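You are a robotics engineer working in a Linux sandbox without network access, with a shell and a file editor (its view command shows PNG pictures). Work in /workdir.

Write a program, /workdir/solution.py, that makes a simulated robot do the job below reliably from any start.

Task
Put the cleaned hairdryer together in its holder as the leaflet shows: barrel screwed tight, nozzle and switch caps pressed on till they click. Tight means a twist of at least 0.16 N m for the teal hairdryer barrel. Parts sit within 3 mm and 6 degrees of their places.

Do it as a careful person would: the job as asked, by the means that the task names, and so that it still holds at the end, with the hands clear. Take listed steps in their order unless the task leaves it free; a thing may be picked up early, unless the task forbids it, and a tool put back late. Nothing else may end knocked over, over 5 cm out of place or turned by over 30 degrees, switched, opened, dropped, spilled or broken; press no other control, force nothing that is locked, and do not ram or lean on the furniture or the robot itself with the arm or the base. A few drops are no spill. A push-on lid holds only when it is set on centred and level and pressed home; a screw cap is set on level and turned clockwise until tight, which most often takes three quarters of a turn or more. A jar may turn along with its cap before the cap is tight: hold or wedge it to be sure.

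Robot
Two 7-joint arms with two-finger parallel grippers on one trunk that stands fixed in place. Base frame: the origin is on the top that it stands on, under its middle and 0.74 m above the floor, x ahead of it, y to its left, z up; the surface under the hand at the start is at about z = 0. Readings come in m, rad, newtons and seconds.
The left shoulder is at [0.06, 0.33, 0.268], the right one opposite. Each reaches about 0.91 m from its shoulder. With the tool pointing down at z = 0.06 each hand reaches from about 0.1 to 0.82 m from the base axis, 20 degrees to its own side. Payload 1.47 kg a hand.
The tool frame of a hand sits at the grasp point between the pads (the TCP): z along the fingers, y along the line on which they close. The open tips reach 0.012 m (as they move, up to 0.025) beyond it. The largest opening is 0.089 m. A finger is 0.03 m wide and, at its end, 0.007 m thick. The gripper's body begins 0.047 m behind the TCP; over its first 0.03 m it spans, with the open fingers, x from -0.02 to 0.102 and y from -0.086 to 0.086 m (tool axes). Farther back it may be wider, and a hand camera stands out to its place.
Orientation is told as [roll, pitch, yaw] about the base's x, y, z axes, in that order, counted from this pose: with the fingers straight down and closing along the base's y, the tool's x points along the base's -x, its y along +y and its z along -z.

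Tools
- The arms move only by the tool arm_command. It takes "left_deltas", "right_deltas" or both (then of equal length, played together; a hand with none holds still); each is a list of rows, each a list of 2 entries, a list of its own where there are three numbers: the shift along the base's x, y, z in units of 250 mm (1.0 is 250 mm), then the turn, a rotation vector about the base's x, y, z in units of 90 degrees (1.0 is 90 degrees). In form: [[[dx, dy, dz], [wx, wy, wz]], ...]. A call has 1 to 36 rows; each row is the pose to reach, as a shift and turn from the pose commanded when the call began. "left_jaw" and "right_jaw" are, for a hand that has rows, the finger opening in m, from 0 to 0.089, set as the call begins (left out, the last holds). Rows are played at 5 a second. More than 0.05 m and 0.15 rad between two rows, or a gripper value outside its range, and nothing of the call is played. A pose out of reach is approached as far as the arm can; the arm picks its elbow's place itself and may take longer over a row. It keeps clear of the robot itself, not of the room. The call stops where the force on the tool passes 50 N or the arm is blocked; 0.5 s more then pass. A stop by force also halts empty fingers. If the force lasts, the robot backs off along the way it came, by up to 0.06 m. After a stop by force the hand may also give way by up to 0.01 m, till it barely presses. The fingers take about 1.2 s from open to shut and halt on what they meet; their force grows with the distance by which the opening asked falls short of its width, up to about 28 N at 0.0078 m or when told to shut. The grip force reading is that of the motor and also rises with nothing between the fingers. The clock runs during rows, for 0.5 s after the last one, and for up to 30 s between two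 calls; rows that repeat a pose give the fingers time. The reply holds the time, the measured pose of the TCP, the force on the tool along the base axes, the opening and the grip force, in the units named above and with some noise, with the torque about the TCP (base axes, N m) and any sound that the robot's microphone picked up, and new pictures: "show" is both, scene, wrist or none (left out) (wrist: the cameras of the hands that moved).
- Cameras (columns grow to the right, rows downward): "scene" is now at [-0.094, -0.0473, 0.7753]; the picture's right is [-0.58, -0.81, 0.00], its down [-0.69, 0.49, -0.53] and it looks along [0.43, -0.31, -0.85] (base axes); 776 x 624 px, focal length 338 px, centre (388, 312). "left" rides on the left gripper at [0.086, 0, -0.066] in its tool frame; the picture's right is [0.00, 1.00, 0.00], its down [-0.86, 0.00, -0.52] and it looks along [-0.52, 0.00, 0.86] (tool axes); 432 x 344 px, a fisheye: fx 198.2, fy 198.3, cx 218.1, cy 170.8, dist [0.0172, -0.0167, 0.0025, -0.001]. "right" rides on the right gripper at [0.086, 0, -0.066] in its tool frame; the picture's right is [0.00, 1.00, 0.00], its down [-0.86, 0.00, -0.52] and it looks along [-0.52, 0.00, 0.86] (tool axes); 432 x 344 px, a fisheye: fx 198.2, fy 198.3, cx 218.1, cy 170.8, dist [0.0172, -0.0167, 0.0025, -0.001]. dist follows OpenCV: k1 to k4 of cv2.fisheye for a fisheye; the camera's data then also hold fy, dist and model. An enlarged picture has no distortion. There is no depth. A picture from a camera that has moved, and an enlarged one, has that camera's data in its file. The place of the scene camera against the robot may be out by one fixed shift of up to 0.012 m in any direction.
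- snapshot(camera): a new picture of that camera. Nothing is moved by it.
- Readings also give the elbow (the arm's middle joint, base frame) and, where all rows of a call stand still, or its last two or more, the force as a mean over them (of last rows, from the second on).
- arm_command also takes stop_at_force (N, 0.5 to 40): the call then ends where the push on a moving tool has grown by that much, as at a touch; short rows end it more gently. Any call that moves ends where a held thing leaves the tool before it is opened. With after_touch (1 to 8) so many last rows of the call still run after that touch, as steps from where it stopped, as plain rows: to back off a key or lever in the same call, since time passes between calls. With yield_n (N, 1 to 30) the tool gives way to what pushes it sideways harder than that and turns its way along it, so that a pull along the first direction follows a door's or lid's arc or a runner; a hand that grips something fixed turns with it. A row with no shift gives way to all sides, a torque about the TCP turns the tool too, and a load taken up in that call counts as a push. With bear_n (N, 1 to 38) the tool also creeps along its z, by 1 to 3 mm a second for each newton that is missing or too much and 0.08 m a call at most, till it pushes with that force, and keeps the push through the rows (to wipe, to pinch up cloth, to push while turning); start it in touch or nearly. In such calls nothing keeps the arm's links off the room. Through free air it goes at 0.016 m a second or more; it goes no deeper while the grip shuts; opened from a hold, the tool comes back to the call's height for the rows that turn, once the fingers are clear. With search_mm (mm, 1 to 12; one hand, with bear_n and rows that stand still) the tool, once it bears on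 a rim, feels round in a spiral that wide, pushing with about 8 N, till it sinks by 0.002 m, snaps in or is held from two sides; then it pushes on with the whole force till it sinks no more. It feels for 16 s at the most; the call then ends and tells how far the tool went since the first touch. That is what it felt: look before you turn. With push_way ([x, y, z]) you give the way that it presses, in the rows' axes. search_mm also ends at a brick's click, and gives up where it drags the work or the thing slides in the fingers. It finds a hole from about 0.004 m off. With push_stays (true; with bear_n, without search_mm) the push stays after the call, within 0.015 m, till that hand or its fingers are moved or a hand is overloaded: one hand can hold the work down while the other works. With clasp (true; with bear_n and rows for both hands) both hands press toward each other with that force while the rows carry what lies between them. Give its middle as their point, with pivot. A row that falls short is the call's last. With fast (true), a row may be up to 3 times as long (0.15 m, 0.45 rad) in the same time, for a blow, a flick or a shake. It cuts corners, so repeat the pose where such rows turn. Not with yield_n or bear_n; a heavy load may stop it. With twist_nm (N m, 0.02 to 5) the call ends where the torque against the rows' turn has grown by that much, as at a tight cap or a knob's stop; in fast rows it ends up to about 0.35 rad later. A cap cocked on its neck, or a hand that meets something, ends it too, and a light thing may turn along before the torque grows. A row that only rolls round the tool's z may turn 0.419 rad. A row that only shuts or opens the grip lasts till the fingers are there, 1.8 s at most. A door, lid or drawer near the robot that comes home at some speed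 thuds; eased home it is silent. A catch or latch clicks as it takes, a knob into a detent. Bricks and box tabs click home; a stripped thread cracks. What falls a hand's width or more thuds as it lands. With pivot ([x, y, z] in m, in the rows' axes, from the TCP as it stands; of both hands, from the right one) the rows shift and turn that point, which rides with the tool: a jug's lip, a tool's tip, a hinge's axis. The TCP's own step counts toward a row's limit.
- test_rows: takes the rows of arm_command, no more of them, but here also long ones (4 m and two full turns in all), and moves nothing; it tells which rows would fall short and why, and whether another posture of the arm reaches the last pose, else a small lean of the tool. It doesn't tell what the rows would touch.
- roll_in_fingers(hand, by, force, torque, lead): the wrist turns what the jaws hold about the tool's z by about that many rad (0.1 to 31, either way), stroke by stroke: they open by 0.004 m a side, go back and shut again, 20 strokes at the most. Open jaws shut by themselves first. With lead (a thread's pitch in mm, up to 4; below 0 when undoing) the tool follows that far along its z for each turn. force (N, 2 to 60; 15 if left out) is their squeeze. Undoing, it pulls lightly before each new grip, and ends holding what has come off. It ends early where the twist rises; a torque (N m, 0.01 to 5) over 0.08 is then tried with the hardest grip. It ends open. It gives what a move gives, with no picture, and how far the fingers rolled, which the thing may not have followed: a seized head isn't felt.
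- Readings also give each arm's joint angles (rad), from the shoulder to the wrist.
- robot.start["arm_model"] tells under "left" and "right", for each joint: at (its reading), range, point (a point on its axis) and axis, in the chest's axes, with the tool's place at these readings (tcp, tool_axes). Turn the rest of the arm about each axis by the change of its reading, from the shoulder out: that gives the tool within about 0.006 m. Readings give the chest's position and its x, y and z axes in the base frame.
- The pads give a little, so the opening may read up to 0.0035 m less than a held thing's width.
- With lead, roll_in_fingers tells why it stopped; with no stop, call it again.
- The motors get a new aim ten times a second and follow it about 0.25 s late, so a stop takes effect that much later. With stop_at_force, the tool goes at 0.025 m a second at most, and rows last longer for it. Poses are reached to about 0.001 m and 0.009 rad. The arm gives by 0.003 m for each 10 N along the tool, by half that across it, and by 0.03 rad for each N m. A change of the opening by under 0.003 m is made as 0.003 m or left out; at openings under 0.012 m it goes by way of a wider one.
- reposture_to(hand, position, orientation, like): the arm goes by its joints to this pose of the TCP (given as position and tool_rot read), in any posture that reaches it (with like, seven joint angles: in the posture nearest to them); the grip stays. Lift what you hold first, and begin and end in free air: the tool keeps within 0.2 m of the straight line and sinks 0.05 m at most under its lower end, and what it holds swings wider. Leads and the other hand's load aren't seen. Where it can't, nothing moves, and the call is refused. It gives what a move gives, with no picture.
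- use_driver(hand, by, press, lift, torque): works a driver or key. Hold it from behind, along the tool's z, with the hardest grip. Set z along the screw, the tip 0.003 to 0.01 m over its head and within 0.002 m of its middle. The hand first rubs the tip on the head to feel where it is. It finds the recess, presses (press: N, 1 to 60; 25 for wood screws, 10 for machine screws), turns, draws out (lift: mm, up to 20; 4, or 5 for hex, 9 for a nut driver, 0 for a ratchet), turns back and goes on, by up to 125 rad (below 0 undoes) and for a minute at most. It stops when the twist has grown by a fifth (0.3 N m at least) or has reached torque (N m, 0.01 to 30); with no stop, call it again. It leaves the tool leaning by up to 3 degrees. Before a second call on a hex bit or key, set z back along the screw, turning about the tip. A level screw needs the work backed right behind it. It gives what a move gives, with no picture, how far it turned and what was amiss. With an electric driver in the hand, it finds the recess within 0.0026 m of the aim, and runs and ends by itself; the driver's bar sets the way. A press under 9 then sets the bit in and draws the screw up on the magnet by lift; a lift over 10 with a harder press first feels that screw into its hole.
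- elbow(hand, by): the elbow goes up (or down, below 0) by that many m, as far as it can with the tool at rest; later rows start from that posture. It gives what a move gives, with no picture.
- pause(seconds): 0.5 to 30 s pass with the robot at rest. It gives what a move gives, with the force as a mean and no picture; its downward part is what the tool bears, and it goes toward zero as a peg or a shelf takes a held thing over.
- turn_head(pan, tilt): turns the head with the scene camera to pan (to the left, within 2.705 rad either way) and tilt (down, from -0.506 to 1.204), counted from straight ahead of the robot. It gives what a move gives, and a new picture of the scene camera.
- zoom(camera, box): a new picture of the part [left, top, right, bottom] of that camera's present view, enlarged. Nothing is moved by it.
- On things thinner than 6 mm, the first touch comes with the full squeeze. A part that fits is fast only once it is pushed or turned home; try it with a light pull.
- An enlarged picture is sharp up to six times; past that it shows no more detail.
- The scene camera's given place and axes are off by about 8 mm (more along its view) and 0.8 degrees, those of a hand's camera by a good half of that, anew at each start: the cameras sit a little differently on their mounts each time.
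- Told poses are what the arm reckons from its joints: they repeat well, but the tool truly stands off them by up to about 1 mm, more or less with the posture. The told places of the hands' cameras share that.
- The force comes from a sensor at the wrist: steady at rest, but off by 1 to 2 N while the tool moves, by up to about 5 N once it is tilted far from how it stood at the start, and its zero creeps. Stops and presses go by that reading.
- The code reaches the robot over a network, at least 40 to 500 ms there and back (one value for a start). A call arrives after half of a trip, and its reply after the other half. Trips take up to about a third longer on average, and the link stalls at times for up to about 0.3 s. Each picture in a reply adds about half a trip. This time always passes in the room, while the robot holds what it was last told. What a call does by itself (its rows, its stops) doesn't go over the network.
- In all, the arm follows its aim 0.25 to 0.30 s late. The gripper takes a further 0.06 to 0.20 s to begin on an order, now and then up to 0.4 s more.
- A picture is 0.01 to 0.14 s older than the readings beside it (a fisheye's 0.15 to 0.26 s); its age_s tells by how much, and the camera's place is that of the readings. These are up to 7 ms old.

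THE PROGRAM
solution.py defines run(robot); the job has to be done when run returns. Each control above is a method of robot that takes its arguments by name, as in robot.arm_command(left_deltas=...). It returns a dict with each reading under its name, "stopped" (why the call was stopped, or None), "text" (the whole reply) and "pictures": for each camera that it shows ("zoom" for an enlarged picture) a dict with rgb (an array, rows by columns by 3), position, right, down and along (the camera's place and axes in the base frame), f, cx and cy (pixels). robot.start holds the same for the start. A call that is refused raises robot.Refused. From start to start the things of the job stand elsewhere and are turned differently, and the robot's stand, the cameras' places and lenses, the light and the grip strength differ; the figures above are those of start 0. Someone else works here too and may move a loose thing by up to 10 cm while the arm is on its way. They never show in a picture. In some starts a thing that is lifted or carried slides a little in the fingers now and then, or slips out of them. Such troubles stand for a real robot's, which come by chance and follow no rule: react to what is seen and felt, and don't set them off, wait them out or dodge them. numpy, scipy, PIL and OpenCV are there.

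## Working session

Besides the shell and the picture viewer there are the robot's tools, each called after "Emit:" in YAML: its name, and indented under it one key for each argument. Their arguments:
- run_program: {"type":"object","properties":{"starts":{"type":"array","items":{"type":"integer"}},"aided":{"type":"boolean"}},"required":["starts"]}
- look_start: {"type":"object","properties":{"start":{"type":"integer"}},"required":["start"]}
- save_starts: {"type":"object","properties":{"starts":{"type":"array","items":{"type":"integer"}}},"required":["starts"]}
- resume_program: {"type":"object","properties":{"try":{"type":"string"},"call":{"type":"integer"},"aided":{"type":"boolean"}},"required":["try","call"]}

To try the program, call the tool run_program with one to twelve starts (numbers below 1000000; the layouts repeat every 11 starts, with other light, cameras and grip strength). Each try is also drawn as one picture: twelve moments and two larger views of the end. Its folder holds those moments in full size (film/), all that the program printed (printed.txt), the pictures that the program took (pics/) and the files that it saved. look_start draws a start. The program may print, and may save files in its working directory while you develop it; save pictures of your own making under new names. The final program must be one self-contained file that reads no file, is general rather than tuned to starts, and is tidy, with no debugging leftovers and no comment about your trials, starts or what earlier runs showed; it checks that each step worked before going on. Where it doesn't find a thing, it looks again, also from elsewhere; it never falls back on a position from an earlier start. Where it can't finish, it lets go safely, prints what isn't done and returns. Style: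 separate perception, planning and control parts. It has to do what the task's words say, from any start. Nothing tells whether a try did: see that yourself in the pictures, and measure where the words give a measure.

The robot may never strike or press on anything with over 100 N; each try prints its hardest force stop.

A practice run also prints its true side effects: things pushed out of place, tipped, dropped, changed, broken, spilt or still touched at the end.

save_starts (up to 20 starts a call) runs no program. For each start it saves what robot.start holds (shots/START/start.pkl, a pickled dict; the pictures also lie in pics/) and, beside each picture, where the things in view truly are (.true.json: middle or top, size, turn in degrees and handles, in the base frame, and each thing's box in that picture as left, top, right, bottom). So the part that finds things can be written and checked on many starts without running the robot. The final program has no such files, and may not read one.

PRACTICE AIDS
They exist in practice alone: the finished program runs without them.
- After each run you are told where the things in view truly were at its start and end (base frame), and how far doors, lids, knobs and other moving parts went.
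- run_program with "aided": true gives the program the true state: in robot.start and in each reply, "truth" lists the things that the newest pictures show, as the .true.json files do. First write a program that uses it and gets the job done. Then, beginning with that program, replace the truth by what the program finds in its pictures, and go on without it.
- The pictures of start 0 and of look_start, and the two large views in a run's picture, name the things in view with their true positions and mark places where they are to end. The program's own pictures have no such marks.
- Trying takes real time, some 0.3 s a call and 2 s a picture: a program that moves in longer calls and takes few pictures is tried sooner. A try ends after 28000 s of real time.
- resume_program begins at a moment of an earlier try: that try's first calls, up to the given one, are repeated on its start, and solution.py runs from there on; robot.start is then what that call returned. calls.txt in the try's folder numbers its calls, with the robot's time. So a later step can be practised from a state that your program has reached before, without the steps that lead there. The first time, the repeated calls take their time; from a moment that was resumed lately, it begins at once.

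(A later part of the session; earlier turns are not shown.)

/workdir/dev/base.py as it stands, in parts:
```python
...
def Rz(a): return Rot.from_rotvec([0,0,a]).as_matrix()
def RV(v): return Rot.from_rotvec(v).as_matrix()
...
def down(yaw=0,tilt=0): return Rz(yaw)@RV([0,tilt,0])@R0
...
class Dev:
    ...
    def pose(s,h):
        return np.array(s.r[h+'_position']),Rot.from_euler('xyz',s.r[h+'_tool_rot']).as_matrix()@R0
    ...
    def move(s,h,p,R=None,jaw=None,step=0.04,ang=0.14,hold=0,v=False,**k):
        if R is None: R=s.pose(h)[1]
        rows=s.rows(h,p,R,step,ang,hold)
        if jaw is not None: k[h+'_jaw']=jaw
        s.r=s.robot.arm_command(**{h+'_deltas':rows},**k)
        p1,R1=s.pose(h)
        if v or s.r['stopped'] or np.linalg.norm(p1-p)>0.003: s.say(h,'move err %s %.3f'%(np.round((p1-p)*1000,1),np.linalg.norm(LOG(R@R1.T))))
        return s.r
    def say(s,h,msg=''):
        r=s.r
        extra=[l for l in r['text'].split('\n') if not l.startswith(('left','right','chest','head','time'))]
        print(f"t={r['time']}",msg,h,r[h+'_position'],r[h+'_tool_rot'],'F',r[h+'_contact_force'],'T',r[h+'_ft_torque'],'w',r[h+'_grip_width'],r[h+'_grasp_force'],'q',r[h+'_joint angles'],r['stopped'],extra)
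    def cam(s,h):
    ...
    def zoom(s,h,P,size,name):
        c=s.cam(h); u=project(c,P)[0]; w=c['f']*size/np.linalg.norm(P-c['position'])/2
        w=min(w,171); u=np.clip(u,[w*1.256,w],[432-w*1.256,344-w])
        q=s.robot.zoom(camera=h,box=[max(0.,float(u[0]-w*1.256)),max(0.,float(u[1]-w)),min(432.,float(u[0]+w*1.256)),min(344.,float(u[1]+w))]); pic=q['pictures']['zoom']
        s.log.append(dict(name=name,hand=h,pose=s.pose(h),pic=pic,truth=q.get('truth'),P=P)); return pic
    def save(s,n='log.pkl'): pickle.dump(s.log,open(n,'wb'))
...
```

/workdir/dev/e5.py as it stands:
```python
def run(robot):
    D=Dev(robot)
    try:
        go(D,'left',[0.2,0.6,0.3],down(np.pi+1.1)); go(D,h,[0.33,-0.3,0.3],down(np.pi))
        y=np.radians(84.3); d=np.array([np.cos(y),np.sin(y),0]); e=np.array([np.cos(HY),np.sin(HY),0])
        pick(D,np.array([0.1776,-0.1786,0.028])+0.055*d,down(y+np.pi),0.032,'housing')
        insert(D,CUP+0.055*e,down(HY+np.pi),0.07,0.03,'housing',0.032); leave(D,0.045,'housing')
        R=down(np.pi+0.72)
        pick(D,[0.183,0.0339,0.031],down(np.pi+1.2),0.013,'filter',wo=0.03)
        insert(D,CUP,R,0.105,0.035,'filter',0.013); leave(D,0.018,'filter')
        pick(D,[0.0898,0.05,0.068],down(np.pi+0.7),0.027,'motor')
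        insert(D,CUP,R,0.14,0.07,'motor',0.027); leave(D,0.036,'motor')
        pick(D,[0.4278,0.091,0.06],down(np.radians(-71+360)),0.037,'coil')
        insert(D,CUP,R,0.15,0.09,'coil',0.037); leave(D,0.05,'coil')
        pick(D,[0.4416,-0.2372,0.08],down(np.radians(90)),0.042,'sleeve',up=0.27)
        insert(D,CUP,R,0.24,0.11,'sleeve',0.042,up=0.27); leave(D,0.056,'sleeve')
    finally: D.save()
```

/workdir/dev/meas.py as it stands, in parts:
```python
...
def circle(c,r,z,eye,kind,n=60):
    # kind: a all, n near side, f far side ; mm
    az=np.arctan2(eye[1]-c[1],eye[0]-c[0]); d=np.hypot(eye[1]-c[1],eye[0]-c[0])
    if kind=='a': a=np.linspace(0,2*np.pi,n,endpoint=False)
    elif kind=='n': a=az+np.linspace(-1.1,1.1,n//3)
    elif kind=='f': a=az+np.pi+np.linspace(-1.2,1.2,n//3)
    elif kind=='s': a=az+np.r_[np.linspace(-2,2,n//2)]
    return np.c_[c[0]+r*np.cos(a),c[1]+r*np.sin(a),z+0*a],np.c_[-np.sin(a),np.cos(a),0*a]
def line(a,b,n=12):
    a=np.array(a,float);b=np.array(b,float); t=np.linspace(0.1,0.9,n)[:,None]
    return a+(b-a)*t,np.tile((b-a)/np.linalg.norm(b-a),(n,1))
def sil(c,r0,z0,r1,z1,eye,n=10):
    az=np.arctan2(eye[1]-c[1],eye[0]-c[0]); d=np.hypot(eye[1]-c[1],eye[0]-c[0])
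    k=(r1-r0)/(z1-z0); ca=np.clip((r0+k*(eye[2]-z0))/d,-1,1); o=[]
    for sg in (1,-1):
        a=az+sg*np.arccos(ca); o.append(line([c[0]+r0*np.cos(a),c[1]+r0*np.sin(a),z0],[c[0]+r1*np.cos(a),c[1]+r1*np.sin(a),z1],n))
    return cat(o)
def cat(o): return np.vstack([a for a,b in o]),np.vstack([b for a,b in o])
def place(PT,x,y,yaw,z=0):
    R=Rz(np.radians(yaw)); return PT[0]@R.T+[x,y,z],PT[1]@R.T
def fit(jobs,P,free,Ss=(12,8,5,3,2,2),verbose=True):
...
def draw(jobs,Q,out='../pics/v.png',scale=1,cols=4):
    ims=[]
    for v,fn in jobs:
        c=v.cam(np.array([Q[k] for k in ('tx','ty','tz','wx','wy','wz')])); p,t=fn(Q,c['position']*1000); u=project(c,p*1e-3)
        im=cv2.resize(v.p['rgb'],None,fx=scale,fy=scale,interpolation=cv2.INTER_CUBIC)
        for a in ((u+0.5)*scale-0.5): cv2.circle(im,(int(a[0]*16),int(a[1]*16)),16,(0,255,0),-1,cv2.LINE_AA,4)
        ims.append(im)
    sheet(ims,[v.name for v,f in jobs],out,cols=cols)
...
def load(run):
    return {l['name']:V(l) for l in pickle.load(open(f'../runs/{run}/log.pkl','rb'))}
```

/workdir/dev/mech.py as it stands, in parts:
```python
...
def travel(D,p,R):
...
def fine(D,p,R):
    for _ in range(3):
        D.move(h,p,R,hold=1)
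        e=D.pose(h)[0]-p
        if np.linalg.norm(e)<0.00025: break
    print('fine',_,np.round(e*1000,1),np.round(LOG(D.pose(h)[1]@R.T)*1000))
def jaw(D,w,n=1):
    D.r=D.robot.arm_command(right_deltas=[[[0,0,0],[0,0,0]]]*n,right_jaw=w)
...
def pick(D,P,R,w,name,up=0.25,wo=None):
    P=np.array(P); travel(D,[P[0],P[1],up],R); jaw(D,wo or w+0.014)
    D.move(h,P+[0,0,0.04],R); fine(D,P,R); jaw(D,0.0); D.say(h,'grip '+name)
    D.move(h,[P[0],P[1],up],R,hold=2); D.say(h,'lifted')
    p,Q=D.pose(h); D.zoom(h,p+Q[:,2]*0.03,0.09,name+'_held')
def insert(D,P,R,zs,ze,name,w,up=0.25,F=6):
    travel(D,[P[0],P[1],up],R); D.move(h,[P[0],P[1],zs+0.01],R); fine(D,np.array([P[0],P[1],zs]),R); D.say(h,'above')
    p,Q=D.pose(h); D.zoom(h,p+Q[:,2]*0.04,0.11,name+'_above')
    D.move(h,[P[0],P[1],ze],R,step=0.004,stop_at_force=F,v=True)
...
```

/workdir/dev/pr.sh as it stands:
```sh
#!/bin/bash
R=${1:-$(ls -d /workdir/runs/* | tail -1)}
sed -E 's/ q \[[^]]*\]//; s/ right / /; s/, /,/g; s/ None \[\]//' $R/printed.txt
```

```bash
cd /workdir/dev
sed -i "s/extra=\[l for l in r\['text'\].split('\\\\n') if not l.startswith(('left','right','chest','head','time'))\]/extra=[l[:260] for l in r['text'].split('\\\\n') if not l.startswith(('left','right','chest','head','time'))]/; s/,'q',r\[h+'_joint angles'\],r\['stopped'\],extra)/,extra or '')/" base.py; cat base.py kin.py > lib.py
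cat > m7.py <<'E'
from meas import *
VS=load('008_start1'); Q=pickle.load(open('Q2.pkl','rb'))
ZS=[0,8,14,20,26,32,40,50,70,90]
Q.update(X=360,Y=-339,Z=28,yaw=78,tilt=96,zs=91,rn=22,L=105,b0=2,b1=7); Q.update({f'r{z}':r for z,r in zip(ZS,[32,32,31,29.5,28,26.7,25.6,25.2,24.6,24])})
def bar(Q,e):
    R=Rz(np.radians(Q['yaw']))@RV([0,np.radians(Q['tilt']),0]); o0=np.array([Q['X'],Q['Y'],Q['Z']])-R[:,2]*52.5; e=R.T@(e-o0)
    o=[sil((0,0),Q[f'r{a}'],a,Q[f'r{b}'],b,e,3 if b-a<9 else 6) for a,b in zip(ZS,ZS[1:])]+[sil((0,0),Q['rn'],95,Q['rn'],105,e,4)]
    o+=[circle((0,0),Q['r0'],0,e,'n'),circle((0,0),Q['r0'],Q['b1'],e,'n'),circle((0,0),Q['r90'],Q['zs'],e,'n'),circle((0,0),Q['rn'],Q['L'],e,'n')]
    p,t=cat(o); return p@R.T+o0,t@R.T
J=[(v,bar) for n,v in VS.items() if n.startswith('barrel') and n[-1]!='w']
Q=fit(J,Q,'X Y Z yaw tilt'.split(),Ss=(12,8,5))
Q=fit(J,Q,'X Y Z yaw tilt zs rn L b1'.split()+[f'r{z}' for z in ZS],Ss=(5,4,3,2))
J1=[J[1],J[4]]
Q.update(nX=241.98,nY=-400.75,nyaw=-59,na=28.5,nb=7,nz=62,nai=26.5,nbi=5)
def noz(Q,e):
    a=np.linspace(0,2*np.pi,60,endpoint=False); o=[]
    for A,B in((Q['na'],Q['nb']),(Q['nai'],Q['nbi'])):
        t=np.c_[-A*np.sin(a),B*np.cos(a),0*a]; o.append((np.c_[A*np.cos(a),B*np.sin(a),Q['nz']+0*a],t/np.linalg.norm(t,axis=1)[:,None]))
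    return place(cat(o),Q['nX'],Q['nY'],Q['nyaw'])
J=[(v,noz) for n,v in VS.items() if n.startswith('nozzle') and n[-1]!='w']
Q=fit(J,Q,'nyaw nz'.split(),Ss=(8,5,3))
Q=fit(J,Q,'nX nY nyaw nz na nb nai nbi'.split(),Ss=(4,3,2)); J1.append(J[1])
Q.update(cX=427.77,cY=90.94,cyaw=-71,cz=68,cw=0.6,cr=18.3,cb=17.5,wr=17.8,wz_=57)
def coil(Q,e):
    o=[place(line([3,s*Q['cw'],Q['cz']],[15,s*Q['cw'],Q['cz']],4),Q['cX'],Q['cY'],Q['cyaw']+60*k) for k in range(6) for s in(1,-1)]
    c=(Q['cX'],Q['cY'])
    return cat(o+[circle(c,Q['cr'],0,e,'n'),circle(c,Q['cr'],Q['cb'],e,'n')])
J=[(v,coil) for n,v in VS.items() if n.startswith('coil') and n[-1]!='w']
Q=fit(J,Q,'cX cY cyaw cz cw cr cb'.split(),Ss=(5,4,3,2)); J1.append(J[-2])
draw(J1,Q)
E
python3 m7.py
```

```text
{'X': 359.16, 'Y': -339.45, 'Z': 28.26, 'yaw': 77.65, 'tilt': 95.16}
[('barrel0', 1.22, 160), ('barrel1', 1.24, 158), ('barrel2', 1.18, 160), ('barrel3', 1.51, 159), ('barrel4', 1.75, 158), ('barrel5', 1.89, 160), ('barrel6', 1.51, 160)]
{'X': 359.19, 'Y': -339.46, 'Z': 26.66, 'yaw': 77.85, 'tilt': 95.36, 'zs': 90.5, 'rn': 22.47, 'L': 105.55, 'b1': 6.18, 'r0': 33.53, 'r8': 33.15, 'r14': 32.73, 'r20': 30.99, 'r26': 29.45, 'r32': 27.78, 'r40': 26.75, 'r50': 26.52, 'r70': 25.68, 'r90': 25.53}
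[('barrel0', 0.46, 155), ('barrel1', 0.46, 155), ('barrel2', 0.56, 157), ('barrel3', 0.5, 159), ('barrel4', 0.91, 145), ('barrel5', 0.66, 160), ('barrel6', 0.28, 155)]
{'nyaw': -59.08, 'nz': 61.62}
[('nozzle0', 1.2, 118), ('nozzle1', 1.23, 117), ('nozzle2', 1.27, 105), ('nozzle4', 1.15, 110), ('nozzle5', 1.16, 102), ('nozzle7', 1.14, 113)]
{'nX': 242.05, 'nY': -400.8, 'nyaw': -59.14, 'nz': 61.68, 'na': 28.98, 'nb': 6.51, 'nai': 27.07, 'nbi': 4.62}
[('nozzle0', 0.38, 119), ('nozzle1', 0.26, 120), ('nozzle2', 1.19, 98), ('nozzle4', 0.16, 110), ('nozzle5', 1.63, 114), ('nozzle7', 1.0, 116)]
{'cX': 427.74, 'cY': 91.11, 'cyaw': -71.01, 'cz': 67.32, 'cw': 0.56, 'cr': 18.3, 'cb': 15.59}
[('coil0', 0.85, 88), ('coil2', 0.55, 86), ('coil3', 0.65, 57), ('coil4', 0.36, 87), ('coil5', 0.71, 87), ('coil6', 0.39, 66)]
```

View /workdir/pics/v.png

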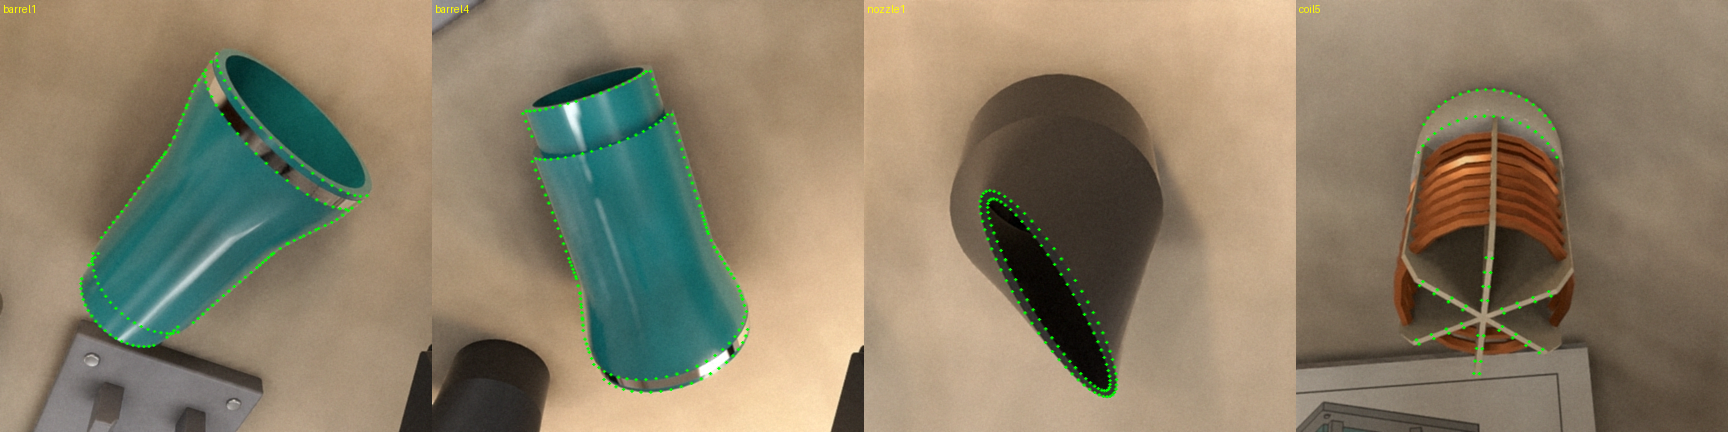

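```bash
cd /workdir/dev
cat > e6.py <<'E'
def run(robot):
    D=Dev(robot)
    try:
        R=down(np.pi); travel(D,[0.36,-0.33,0.22],R); p=np.array([0.36,-0.33,0.2])
        D.move(h,p,R); c=np.zeros(3); p0=D.pose(h)[0]; out=[]
        for d in [[0,0,0]]*2+[[0.3,0,0]]*4+[[-0.3,0,0]]*4+[[0,0.3,0]]*4+[[0,-0.3,0]]*4+[[0,0,-2]]*3:
            d=np.array(d)*1e-3; c=c+d
            D.r=robot.arm_command(right_deltas=[[list(d/0.25),[0,0,0]]]); a=D.pose(h)[0]-p0-c
            D.r=robot.pause(seconds=0.6); b=D.pose(h)[0]-p0-c
            out.append(f'{np.round(a*1000,1).tolist()}{np.round(b*1000,1).tolist()}'.replace(' ',''))
        print(' '.join(out))
        y=np.radians(77.85); ax=Rz(y)@np.array([np.sin(np.radians(95.6)),0,np.cos(np.radians(95.6))])
        al=np.radians(40); R=down(y,al); print(R[:,2],R[:,0])
        P=np.array([0.3595,-0.3395,0.028])+ax*0.018+[0,0,0.003]
        travel(D,P+[0,0,0.2],R); jaw(D,0.075); D.move(h,P-R[:,2]*0.06,R); D.move(h,P,R,v=True); jaw(D,0); D.say(h,'grip')
        D.move(h,P+[0,0,0.2],R,v=True); p,Q=D.pose(h); D.zoom(h,p+Q[:,2]*0.02,0.14,'barrel_held')
        R2=down(np.radians(-49)+np.pi,al-np.radians(95.6)); S=np.array([0.25,-0.55,0.0])
        travel(D,S+[0,0,0.22],R2); D.move(h,S+[0,0,0.085],R2,v=True); p,Q=D.pose(h); D.zoom(h,p+Q[:,2]*0.02,0.14,'barrel_held2')
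        D.move(h,S+[0,0,0.06],R2,step=0.004,stop_at_force=4,v=True); jaw(D,0.08); p,Q=D.pose(h); D.move(h,p-Q[:,2]*0.07); D.move(h,D.pose(h)[0]+[0,0,0.1],v=True)
        for rel in (-1.5,0,1.5):
            R=down(np.radians(-49)+np.pi+rel); travel(D,S+R[:,0]*0.04+[0,0,0.19],R); robot.pause(seconds=0.6); D.zoom(h,S+[0,0,0.055],0.14,f'barrel_up{rel}')
        print([t for t in D.log[-1]['truth'] if 'barrel' in t['name']])
    finally: D.save()
E
cat base.py kin.py model1.py mech.py e6.py > ../solution.py
```

```text
(no output)
```

Emit:
resume_program:
  try: "010_start1"
  call: 105
  aided: true

```text
start 1: the program ran to its end; ended at 235 s after 68 calls; force stops 0; side effects: none; picture: runs/011_start1/film.png
truly, at the start (base frame, m): teal hairdryer housing middle [0.184, -0.118, 0.027], turned 84.0 degrees; white lint filter middle [0.183, 0.034, 0.011], turned 46.0 degrees; hairdryer fan motor middle [0.09, 0.05, 0.033], turned -105.0 degrees; copper heater coil middle [0.428, 0.091, 0.034], turned -71.0 degrees; beige mica sleeve middle [0.442, -0.237, 0.046], turned -10.0 degrees; steel front grille middle [0.442, -0.04, 0.008], turned 113.0 degrees; teal hairdryer barrel middle [0.36, -0.339, 0.028], turned 168.0 degrees; black hairdryer nozzle middle [0.242, -0.401, 0.031], turned -59.0 degrees; red switch cap middle [0.274, 0.1, 0.007], turned -94.0 degrees; blue switch cap middle [0.321, 0.15, 0.007], turned 134.0 degrees; empty tissue box middle [0.71, -0.1, 0.441], turned 94.0 degrees; leaflet middle [0.586, -0.097, 0.133], turned -90.0 degrees; desk bell middle [0.7, 0.25, 0.428], turned 90.0 degrees; snake plant middle [0.7, -0.47, 0.575], turned 90.0 degrees; pink gift box lid flap middle [0.315, 0.223, 0.002], turned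 to 0.0 degrees (shut 90.0, open 0.0)
truly, at the end (base frame, m): teal hairdryer housing middle [0.335, -0.15, 0.039], turned -90.0 degrees; white lint filter middle [0.335, -0.09, 0.026], turned 18.0 degrees; hairdryer fan motor middle [0.335, -0.089, 0.053], turned -104.0 degrees; copper heater coil middle [0.334, -0.09, 0.106], turned -139.0 degrees; beige mica sleeve middle [0.333, -0.089, 0.095], turned 120.0 degrees; steel front grille middle [0.442, -0.04, 0.008], turned 113.0 degrees; teal hairdryer barrel middle [0.248, -0.548, 0.053], turned -139.0 degrees; black hairdryer nozzle middle [0.242, -0.401, 0.031], turned -59.0 degrees; red switch cap middle [0.274, 0.1, 0.007], turned -94.0 degrees; blue switch cap middle [0.321, 0.15, 0.007], turned 134.0 degrees; pink gift box right side middle [0.199, 0.542, 0.002], turned to 0.0 degrees (shut 90.0, open 0.0); pink gift box front wall middle [0.315, 0.653, 0.002], turned to -0.0 degrees (shut 90.0, open 0.0); pink gift box middle [0.315, 0.542, 0.002], turned -180.0 degrees; pink gift box wall top middle [0.315, 0.681, 0.002], turned to -0.0 degrees (shut 90.0, open 0.0); pink gift box inner wall middle [0.315, 0.708, 0.002], turned to -0.0 degrees (shut 90.0, open 0.0); pink gift box right back ear middle [0.199, 0.431, 0.002], turned to 0.0 degrees (shut 90.0, open 0.0)
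truly, parts that move: pink gift box lid flap turns from 90 (shut) to 0 (open) degrees: 0 at the start, 0 to 0 on the way, 0 at the end; pink gift box right side turns from 90 (shut) to 0 (open) degrees: 0 at the start, 0 to 0 on the way, 0 at the end; pink gift box front wall turns from 90 (shut) to 0 (open) degrees: -0 at the start, -0 to -0 on the way, -0 at the end; pink gift box wall top turns from 90 (shut) to 0 (open) degrees: -0 at the start, -0 to -0 on the way, -0 at the end; pink gift box inner wall turns from 90 (shut) to 0 (open) degrees: -0 at the start, -0 to -0 on the way, -0 at the end; pink gift box right back ear turns from 90 (shut) to 0 (open) degrees: 0 at the start, 0 to 0 on the way, 0 at the end; pink gift box right lid wing turns from 90 (shut) to 0 (open) degrees: 0 at the start, 0 to 0 on the way, 0 at the end; pink gift box lid turns from 90 (shut) to 0 (open) degrees: 0 at the start, 0 to 0 on the way, 0 at the end
[-0.1,0.0,0.1][-0.1,0.1,0.0] [-0.1,0.1,0.1][-0.1,0.1,0.0] [0.3,0.0,-0.2][0.2,0.0,-0.2] [-0.1,0.0,-0.2][-0.1,0.0,-0.2] [-0.4,0.0,-0.2][-0.4,0.0,-0.2] [-0.7,0.0,-0.2][-0.7,0.0,-0.2] [-0.4,0.0,-0.2][-0.4,0.0,-0.2] [-0.1,0.0,-0.2][-0.1,0.0,-0.2] [0.2,0.0,-0.2][0.2,0.0,-0.2] [-0.3,0.3,0.1][-0.3,0.3,0.1] [-0.3,0.1,0.1][-0.3,0.1,0.1] [-0.3,0.6,-0.2][-0.2,0.6,-0.2] [-0.2,0.3,-0.2][-0.2,0.3,-0.2] [-0.2,-0.0,-0.2][-0.2,-0.0,-0.2] [-0.2,0.3,-0.2][-0.2,0.3,-0.2] [-0.2,0.6,-0.2][-0.2,0.6,-0.2] [-0.4,-0.2,-0.1][-0.4,-0.1,-0.1] [-0.5,0.2,-0.1][-0.4,0.2,-0.1] [-0.3,0.2,-0.1][-0.3,0.2,-0.0] [-0.4,0.1,-0.4][-0.3,0.1,-0.2] [-0.3,0.3,-0.3][-0.2,0.3,-0.2]
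[-0.13528864 -0.62838913 -0.76604444] [-0.16123072 -0.748885    0.64278761]
travel dq [-0.83 -0.12  0.75  0.02  0.19 -0.11 -0.2 ] None
t=204.3 move err [ 1.1 -0.1 -0. ] 0.004 right [0.3644, -0.3221, 0.0292] [-0.001, 0.695, 1.356] F [-0.8, -0.7, -0.1] T [0.07, -0.08, 0.06] w 0.0752 0.0 
t=206.3 grip right [0.3644, -0.322, 0.0293] [-0.001, 0.695, 1.356] F [-1.4, -1.1, 0.8] T [0.12, -0.12, 0.08] w 0.0524 27.4 
t=207.9 move err [-1.   0.4 -0. ] 0.005 right [0.3623, -0.3216, 0.2292] [0.003, 0.702, 1.363] F [-0.2, -0.5, -0.6] T [0.07, -0.01, -0.01] w 0.0524 26.9 
t=214.5 move err [-1.   0.2 -0.9] 0.001 right [0.249, -0.5498, 0.0841] [-0.002, -0.97, 2.288] F [-1.7, 0.6, 0.0] T [-0.12, -0.2, -0.1] w 0.0524 27.3 
t=216.5 move err [ 0.1  0.  10.4] 0.001 right [0.2501, -0.55, 0.0704] [-0.002, -0.97, 2.288] F [-1.0, 0.8, 1.9] T [-0.15, -0.14, -0.02] w 0.0524 27.6 ["stopped in row 6 (right hand): the force on the tool changed by as much as was asked; the commanded pose now lies on the row's line, as far along as the tool got"]
t=221.0 move err [-0.7  0.8  0.2] 0.004 right [0.2868, -0.593, 0.2099] [-0.002, -0.968, 2.288] F [-1.1, -0.2, 0.9] T [-0.06, -0.16, -0.12] w 0.0804 0.0 
travel dq [ 0.2  -0.   -0.18 -0.01 -0.09  0.    0.07] None
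travel dq [ 0.37 -0.04 -0.35 -0.   -0.22  0.02  0.19] None
[{'name': 'teal hairdryer barrel', 'centre': [0.248, -0.548, 0.053], 'size': [0.066, 0.064, 0.105], 'yaw': -139.0, 'tilt': 0, 'foot_top_z': [0.0, 0.105]}]
```

```bash
cd /workdir/dev
tail -2 ../runs/011_start1/calls.txt
cat > m8.py <<'E'
from meas import *
VS=load('011_start1'); Q=pickle.load(open('Q2.pkl','rb'))
ZS=[0,8,14,20,26,32,40,50,70,90]
Q.update(X=248,Y=-548,zs=91,rn=22,L=105,b0=2,b1=6.5,rni=20); Q.update({f'r{z}':r for z,r in zip(ZS,[32,32,32,30.5,29,27.3,26.3,26,25.5,25])})
def bar(Q,e):
    c=(Q['X'],Q['Y'])
    o=[sil(c,Q[f'r{a}'],a,Q[f'r{b}'],b,e,4 if b-a<9 else 6) for a,b in zip(ZS[4:],ZS[5:])]
    o+=[circle(c,Q['r0'],0,e,'n'),circle(c,Q['r0'],Q['b1'],e,'n'),circle(c,Q['r90'],Q['zs'],e,'n'),circle(c,Q['rn'],Q['L'],e,'f'),circle(c,Q['rni'],Q['L'],e,'n')]
    return cat(o)
J=[(v,bar) for n,v in VS.items() if n.startswith('barrel_up')]
Q=fit(J,Q,'X Y'.split(),Ss=(8,5))
Q=fit(J,Q,'X Y zs rn rni L b1 r0'.split()+[f'r{z}' for z in ZS[4:]],Ss=(4,3,2))
draw(J[:2]+[(VS['barrel_held2'],bar)],Q)
E
python3 m8.py
cat > e7.py <<'E'
def run(robot):
    D=Dev(robot)
    try:
        pick(D,[0.2483,-0.5482,0.085],down(np.pi-0.85),0.052,'barrel',up=0.27)
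        C=CUP+[0.0006,0.0015,0]; R=down(np.pi+0.72+2.8)
        insert(D,C,R,0.24,0.13,'barrel',0.052,up=0.27)
        print(D.r['right_joint angles'])
        for i in range(14):
            D.r=robot.arm_command(right_deltas=[[[0,0,0],[0,0,-0.1*k/(np.pi/2)]] for k in (1,2,3,4,4,4)],bear_n=4,twist_nm=0.2)
            D.say(h,f'turn {i}')
            if D.r['stopped']: break
        print(D.r['text'])
    finally: D.save()
E
cat base.py kin.py model1.py mech.py e7.py > ../solution.py
```

```text
172 234.7 s pause
173 234.7 s zoom
{'X': 247.75, 'Y': -547.99}
[('barrel_up-1.5', 0.91, 152), ('barrel_up0', 0.79, 152), ('barrel_up1.5', 0.76, 152)]
{'X': 247.73, 'Y': -547.92, 'zs': 89.06, 'rn': 22.22, 'rni': 19.49, 'L': 104.33, 'b1': 3.11, 'r0': 32.72, 'r26': 29.86, 'r32': 27.94, 'r40': 26.34, 'r50': 26.07, 'r70': 25.44, 'r90': 25.14}
[('barrel_up-1.5', 0.19, 148), ('barrel_up0', 0.19, 151), ('barrel_up1.5', 0.24, 146)]
```

View /workdir/pics/v.png

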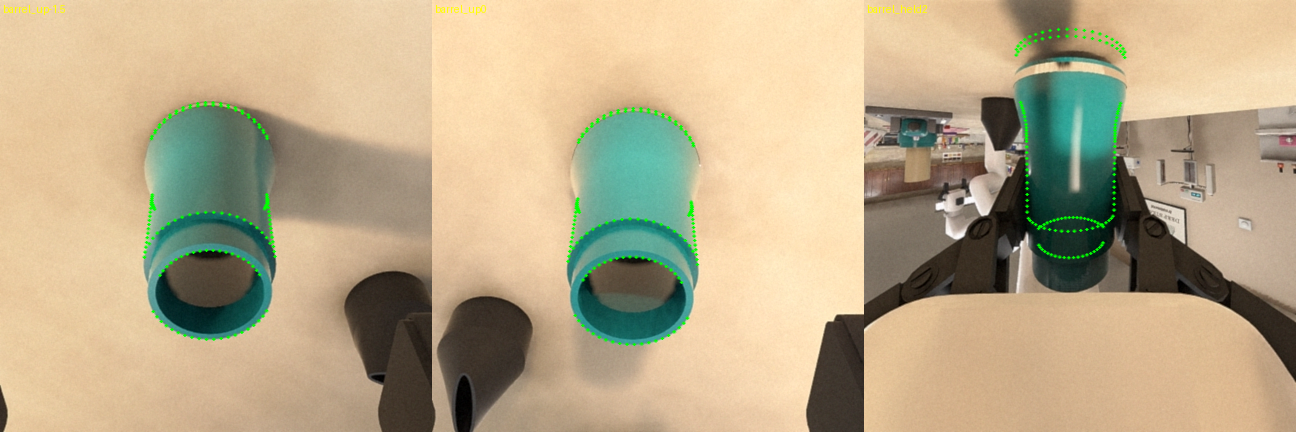

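Emit:
resume_program:
  try: "011_start1"
  call: 173
  aided: true

```text
start 1: the program ran to its end; ended at 293 s after 31 calls; force stops 0; side effects: dryer barrel is still touched; picture: runs/012_start1/film.png
truly, at the start (base frame, m): teal hairdryer housing middle [0.184, -0.118, 0.027], turned 84.0 degrees; white lint filter middle [0.183, 0.034, 0.011], turned 46.0 degrees; hairdryer fan motor middle [0.09, 0.05, 0.033], turned -105.0 degrees; copper heater coil middle [0.428, 0.091, 0.034], turned -71.0 degrees; beige mica sleeve middle [0.442, -0.237, 0.046], turned -10.0 degrees; steel front grille middle [0.442, -0.04, 0.008], turned 113.0 degrees; teal hairdryer barrel middle [0.36, -0.339, 0.028], turned 168.0 degrees; black hairdryer nozzle middle [0.242, -0.401, 0.031], turned -59.0 degrees; red switch cap middle [0.274, 0.1, 0.007], turned -94.0 degrees; blue switch cap middle [0.321, 0.15, 0.007], turned 134.0 degrees; empty tissue box middle [0.71, -0.1, 0.441], turned 94.0 degrees; leaflet middle [0.586, -0.097, 0.133], turned -90.0 degrees; desk bell middle [0.7, 0.25, 0.428], turned 90.0 degrees; snake plant middle [0.7, -0.47, 0.575], turned 90.0 degrees; pink gift box lid flap middle [0.315, 0.223, 0.002], turned to 0.0 degrees (shut 90.0, open 0.0)
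truly, at the end (base frame, m): teal hairdryer housing middle [0.335, -0.15, 0.039], turned -90.0 degrees; hairdryer fan motor middle [0.335, -0.088, 0.054], turned -103.0 degrees; beige mica sleeve middle [0.333, -0.087, 0.096], turned 121.0 degrees; steel front grille middle [0.442, -0.04, 0.008], turned 113.0 degrees; teal hairdryer barrel middle [0.335, -0.088, 0.113], turned 151.0 degrees; black hairdryer nozzle middle [0.242, -0.401, 0.031], turned -59.0 degrees; red switch cap middle [0.274, 0.1, 0.007], turned -94.0 degrees; blue switch cap middle [0.321, 0.15, 0.007], turned 134.0 degrees; leaflet middle [0.586, -0.097, 0.133], turned -90.0 degrees; pink gift box right front ear middle [0.199, 0.654, 0.002], turned to -0.0 degrees (shut 90.0, open 0.0); pink gift box right side middle [0.199, 0.542, 0.002], turned to 0.0 degrees (shut 90.0, open 0.0); pink gift box front wall middle [0.315, 0.653, 0.002], turned to -0.0 degrees (shut 90.0, open 0.0); pink gift box middle [0.315, 0.542, 0.002], turned -180.0 degrees; pink gift box wall top middle [0.315, 0.681, 0.002], turned to -0.0 degrees (shut 90.0, open 0.0); pink gift box inner wall middle [0.315, 0.708, 0.002], turned to -0.0 degrees (shut 90.0, open 0.0); pink gift box right back ear middle [0.199, 0.431, 0.002], turned to 0.0 degrees (shut 90.0, open 0.0)
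truly, parts that move: pink gift box lid flap turns from 90 (shut) to 0 (open) degrees: 0 at the start, 0 to 0 on the way, 0 at the end; pink gift box right front ear turns from 90 (shut) to 0 (open) degrees: -0 at the start, -0 to -0 on the way, -0 at the end; pink gift box right side turns from 90 (shut) to 0 (open) degrees: 0 at the start, 0 to 0 on the way, 0 at the end; pink gift box front wall turns from 90 (shut) to 0 (open) degrees: -0 at the start, -0 to -0 on the way, -0 at the end; pink gift box wall top turns from 90 (shut) to 0 (open) degrees: -0 at the start, -0 to -0 on the way, -0 at the end; pink gift box inner wall turns from 90 (shut) to 0 (open) degrees: -0 at the start, -0 to -0 on the way, -0 at the end; pink gift box right back ear turns from 90 (shut) to 0 (open) degrees: 0 at the start, 0 to 0 on the way, 0 at the end
right [0.3349, -0.0885, 0.1475] [0.01, 0.0, -0.429] F [-0.8, -1.8, 3.4] T [0.11, -0.05, 0.03] w 0.052 27.3 
t=272.5 turn 2 right [0.3348, -0.0879, 0.1474] [0.009, -0.002, -0.826] F [-0.2, -2.0, 4.8] T [0.19, -0.18, 0.01] w 0.052 27.3 
t=274.4 turn 3 right [0.3351, -0.0883, 0.1471] [0.009, 0.0, -1.223] F [-0.3, -0.7, 3.2] T [0.15, -0.3, 0.04] w 0.052 27.7 
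t=276.2 turn 4 right [0.3349, -0.0884, 0.1469] [0.01, 0.003, -1.627] F [1.7, -2.3, 2.7] T [0.02, -0.34, 0.04] w 0.052 27.3 
t=278.0 turn 5 right [0.335, -0.0884, 0.1468] [0.012, 0.003, -2.026] F [2.1, -1.1, 2.7] T [-0.04, -0.26, 0.04] w 0.052 27.5 
t=279.8 turn 6 right [0.3352, -0.0884, 0.1466] [0.012, 0.004, -2.429] F [2.7, -1.6, 3.1] T [-0.07, -0.21, 0.04] w 0.052 27.6 
t=281.7 turn 7 right [0.3353, -0.0885, 0.1464] [0.011, 0.007, -2.824] F [2.6, -0.8, 3.5] T [-0.33, -0.18, 0.04] w 0.052 27.8 
t=283.5 turn 8 right [0.3351, -0.0888, 0.1464] [0.009, 0.005, 3.057] F [2.1, -0.6, 3.2] T [-0.32, -0.16, 0.02] w 0.052 27.1 
t=285.3 turn 9 right [0.3348, -0.089, 0.1463] [0.005, 0.004, 2.656] F [1.4, -2.5, 4.2] T [-0.23, 0.07, 0.04] w 0.052 27.4 
t=287.2 turn 10 right [0.3348, -0.089, 0.1462] [0.005, 0.002, 2.259] F [0.9, -2.3, 3.7] T [-0.15, 0.01, 0.02] w 0.052 27.7 
t=289.0 turn 11 right [0.3348, -0.089, 0.146] [0.005, 0.001, 1.855] F [1.8, -1.4, 3.7] T [-0.01, -0.06, 0.03] w 0.052 27.4 
t=290.8 turn 12 right [0.3349, -0.0889, 0.1458] [0.005, 0.002, 1.457] F [-0.3, -3.1, 4.0] T [0.0, 0.0, 0.03] w 0.052 27.7 
t=292.6 turn 13 right [0.3345, -0.0891, 0.1457] [0.004, 0.0, 1.06] F [0.8, -1.0, 1.6] T [0.1, -0.03, -0.01] w 0.052 27.6 
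time: 292.6
left_position: [0.2001, 0.6001, 0.3002]
left_tool_rot: [0.002, 0.0, -2.042]
left_contact_force: [0.4, -0.3, -0.1]
left_mean force: [0.42, -0.35, -0.28]
left_ft_torque: [0.05, 0.06, 0.0]
left_grip_width: 0.0888
left_grasp_force: 0.0
left_joint angles: [-1.056, -0.602, -0.03, 2.374, -0.014, 1.372, 0.023]
left_elbow: [-0.0021, 0.224, 0.5391]
right_position: [0.3345, -0.0891, 0.1457]
right_tool_rot: [0.004, 0.0, 1.06]
right_contact_force: [0.8, -1.0, 1.6]
right_mean force: [0.81, -1.52, 2.77]
right_ft_torque: [0.1, -0.03, -0.01]
right_grip_width: 0.052
right_grasp_force: 27.6
right_joint angles: [-0.04, -0.314, 0.75, 2.531, 0.284, 0.866, 2.578]
right_elbow: [0.007, -0.2922, 0.5591]
right joints allow a turn about the tool's z of: [1.047, -5.934]
chest position: [-0.0, -0.0001, 0.2679]
chest axes: [[1.0, 0.0, 0.0], [0.0, 1.0, 0.0], [0.0, 0.0, 1.0]]
head pan, tilt: [-0.232, 1.126]
```

```bash
cd /workdir
dev/pr.sh | head -8 | cut -c1-330; tail -1 runs/012_start1/calls.txt
```

```text
travel dq [ 0.13 -0.   -0.11 -0.   -0.07  0.    0.07] None
fine 2 [ 0.5 -0.1 -0.1] [0. 0. 0.]
t=245.8 grip barrel [0.2488,-0.5484,0.085] [0.0,0.0,2.292] F [-0.5,-0.6,0.1] T [0.05,-0.05,0.01] w 0.052 27.7 
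t=247.8 lifted [0.2478,-0.5477,0.27] [0.0,0.0,2.292] F [-0.5,-0.3,-0.6] T [0.05,-0.08,0.0] w 0.052 27.8 
fine 2 [0.7 0.1 0.2] [-9. -6.  8.]
t=261.2 above [0.3354,-0.0881,0.2402] [-0.01,-0.002,0.386] F [-0.2,-0.2,-0.2] T [0.03,-0.03,0.01] w 0.052 27.1 
t=267.1 move err [ 0.1 -0.2 17.9] 0.005 [0.3348,-0.0884,0.1479] [0.005,0.0,0.377] F [-0.5,-1.0,0.6] T [0.1,-0.07,0.0] w 0.052 27.8 ["stopped in row 26 (right hand): the force on the tool changed by as much as was asked; the commanded pose now lies on the row's line,as far along as the tool got"]
[0.672,-0.236,0.047,2.538,0.021,0.838,-2.815]
204 292.6 s arm_command
```

```bash
cd /workdir/dev
cat > e8.py <<'E'
def run(robot):
    D=Dev(robot)
    try:
        for k in range(3):
            jaw(D,0.062); p,R=D.pose(h)
            D.r=robot.arm_command(right_deltas=[[[0,0,0],[0,0,0.4*i/(np.pi/2)]] for i in range(1,14)]); jaw(D,0); D.say(h,'regrip')
            D.r=robot.arm_command(right_deltas=[[[0,0,0],[0,0,-0.145*i/(np.pi/2)]] for i in range(1,37)],bear_n=4,twist_nm=0.1)
            D.say(h,'turn'); print(D.r['right_joint angles'])
            if D.r['stopped']: break
        for i in range(14):
            D.r=robot.arm_command(right_deltas=[[[0,0,0],[0,0,-0.04/(np.pi/2)]]]*2)
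            r=D.r; print(r['right_tool_rot'][2],r['right_position'][2],r['right_ft_torque'][2],r['right_contact_force'][2],[l for l in r['text'].split('\n') if not l.startswith(('left','right','chest','head','time'))])
    finally: D.save()
E
cat base.py kin.py model1.py mech.py e8.py > ../solution.py
```

```text
(no output)
```

Emit:
resume_program:
  try: "012_start1"
  call: 204
  aided: true

```text
start 1: the program ran to its end; ended at 347 s after 26 calls; force stops 0; side effects: dryer barrel is still touched; picture: runs/013_start1/film.png
truly, at the start (base frame, m): teal hairdryer housing middle [0.184, -0.118, 0.027], turned 84.0 degrees; white lint filter middle [0.183, 0.034, 0.011], turned 46.0 degrees; hairdryer fan motor middle [0.09, 0.05, 0.033], turned -105.0 degrees; copper heater coil middle [0.428, 0.091, 0.034], turned -71.0 degrees; beige mica sleeve middle [0.442, -0.237, 0.046], turned -10.0 degrees; steel front grille middle [0.442, -0.04, 0.008], turned 113.0 degrees; teal hairdryer barrel middle [0.36, -0.339, 0.028], turned 168.0 degrees; black hairdryer nozzle middle [0.242, -0.401, 0.031], turned -59.0 degrees; red switch cap middle [0.274, 0.1, 0.007], turned -94.0 degrees; blue switch cap middle [0.321, 0.15, 0.007], turned 134.0 degrees; empty tissue box middle [0.71, -0.1, 0.441], turned 94.0 degrees; leaflet middle [0.586, -0.097, 0.133], turned -90.0 degrees; desk bell middle [0.7, 0.25, 0.428], turned 90.0 degrees; snake plant middle [0.7, -0.47, 0.575], turned 90.0 degrees; pink gift box lid flap middle [0.315, 0.223, 0.002], turned to 0.0 degrees (shut 90.0, open 0.0)
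truly, at the end (base frame, m): teal hairdryer housing middle [0.335, -0.15, 0.039], turned -90.0 degrees; copper heater coil middle [0.335, -0.088, 0.106], turned -138.0 degrees; beige mica sleeve middle [0.334, -0.088, 0.095], turned 121.0 degrees; steel front grille middle [0.442, -0.04, 0.008], turned 113.0 degrees; teal hairdryer barrel middle [0.335, -0.089, 0.109], turned 112.0 degrees; black hairdryer nozzle middle [0.242, -0.401, 0.031], turned -59.0 degrees; red switch cap middle [0.274, 0.1, 0.007], turned -94.0 degrees; blue switch cap middle [0.321, 0.15, 0.007], turned 134.0 degrees; leaflet middle [0.586, -0.097, 0.133], turned -90.0 degrees; pink gift box right front ear middle [0.199, 0.654, 0.002], turned to -0.0 degrees (shut 90.0, open 0.0); pink gift box right side middle [0.199, 0.542, 0.002], turned to 0.0 degrees (shut 90.0, open 0.0); pink gift box front wall middle [0.315, 0.653, 0.002], turned to -0.0 degrees (shut 90.0, open 0.0); pink gift box middle [0.315, 0.542, 0.002], turned -180.0 degrees; pink gift box wall top middle [0.315, 0.681, 0.002], turned to -0.0 degrees (shut 90.0, open 0.0); pink gift box inner wall middle [0.315, 0.708, 0.002], turned to -0.0 degrees (shut 90.0, open 0.0); pink gift box lid flap middle [0.315, 0.223, 0.002], turned to 0.0 degrees (shut 90.0, open 0.0)
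truly, parts that move: pink gift box lid flap turns from 90 (shut) to 0 (open) degrees: 0 at the start, 0 to 0 on the way, 0 at the end; pink gift box right front ear turns from 90 (shut) to 0 (open) degrees: -0 at the start, -0 to -0 on the way, -0 at the end; pink gift box right side turns from 90 (shut) to 0 (open) degrees: 0 at the start, 0 to 0 on the way, 0 at the end; pink gift box front wall turns from 90 (shut) to 0 (open) degrees: -0 at the start, -0 to -0 on the way, -0 at the end; pink gift box wall top turns from 90 (shut) to 0 (open) degrees: -0 at the start, -0 to -0 on the way, -0 at the end; pink gift box inner wall turns from 90 (shut) to 0 (open) degrees: -0 at the start, -0 to -0 on the way, -0 at the end; pink gift box right back ear turns from 90 (shut) to 0 (open) degrees: 0 at the start, 0 to 0 on the way, 0 at the end; pink gift box back wall turns from 90 (shut) to 0 (open) degrees: -0 at the start, -0 to -0 on the way, -0 at the end
t=298.9 regrip right [0.3342, -0.0886, 0.1457] [0.003, 0.002, -0.025] F [-1.2, -2.4, 1.7] T [-0.04, -0.08, 0.0] w 0.0508 27.1 
t=306.8 turn right [0.3346, -0.0893, 0.144] [0.003, 0.005, 1.038] F [-0.1, -2.1, 1.9] T [0.03, -0.02, -0.01] w 0.0508 27.1 
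[-0.012, -0.297, 0.723, 2.529, 0.26, 0.862, 2.618]
t=313.1 regrip right [0.3346, -0.0887, 0.1438] [0.0, 0.0, -0.044] F [-0.1, -0.5, 0.6] T [0.06, -0.03, -0.01] w 0.0516 27.5 
t=321.4 turn right [0.335, -0.0889, 0.142] [0.0, 0.004, 1.016] F [-0.9, -3.6, 4.7] T [0.07, 0.03, 0.03] w 0.0516 27.1 
[0.01, -0.29, 0.703, 2.536, 0.246, 0.848, 2.653]
t=328.2 regrip right [0.3342, -0.0888, 0.1414] [0.003, 0.003, -0.061] F [-0.2, -0.3, 0.6] T [0.01, -0.04, -0.01] w 0.0516 27.5 
t=332.9 turn right [0.3356, -0.0883, 0.1404] [0.004, 0.005, -2.536] F [0.8, 0.2, 0.8] T [0.04, 0.01, -0.15] w 0.0516 27.5 ['stopped in row 19 (right hand): the torque grew by the amount asked; the commanded pose is now the measured one']
[0.386, -0.234, 0.335, 2.546, 0.098, 0.815, 0.04]
-2.568 0.1404 0.15 0.6 []
-2.602 0.1404 0.17 0.4 []
-2.645 0.1404 0.2 0.3 []
-2.683 0.1404 0.22 0.2 []
-2.719 0.1404 0.24 0.1 []
-2.763 0.1403 0.26 0.3 []
-2.802 0.1404 0.29 0.6 []
-2.841 0.1403 0.29 0.5 []
-2.876 0.1404 0.4 0.3 []
-2.924 0.1406 0.24 0.8 []
-2.958 0.1405 0.29 0.6 []
-2.988 0.1405 0.59 0.8 []
-3.021 0.1405 0.83 0.5 []
-3.063 0.1405 0.81 1.5 []
```

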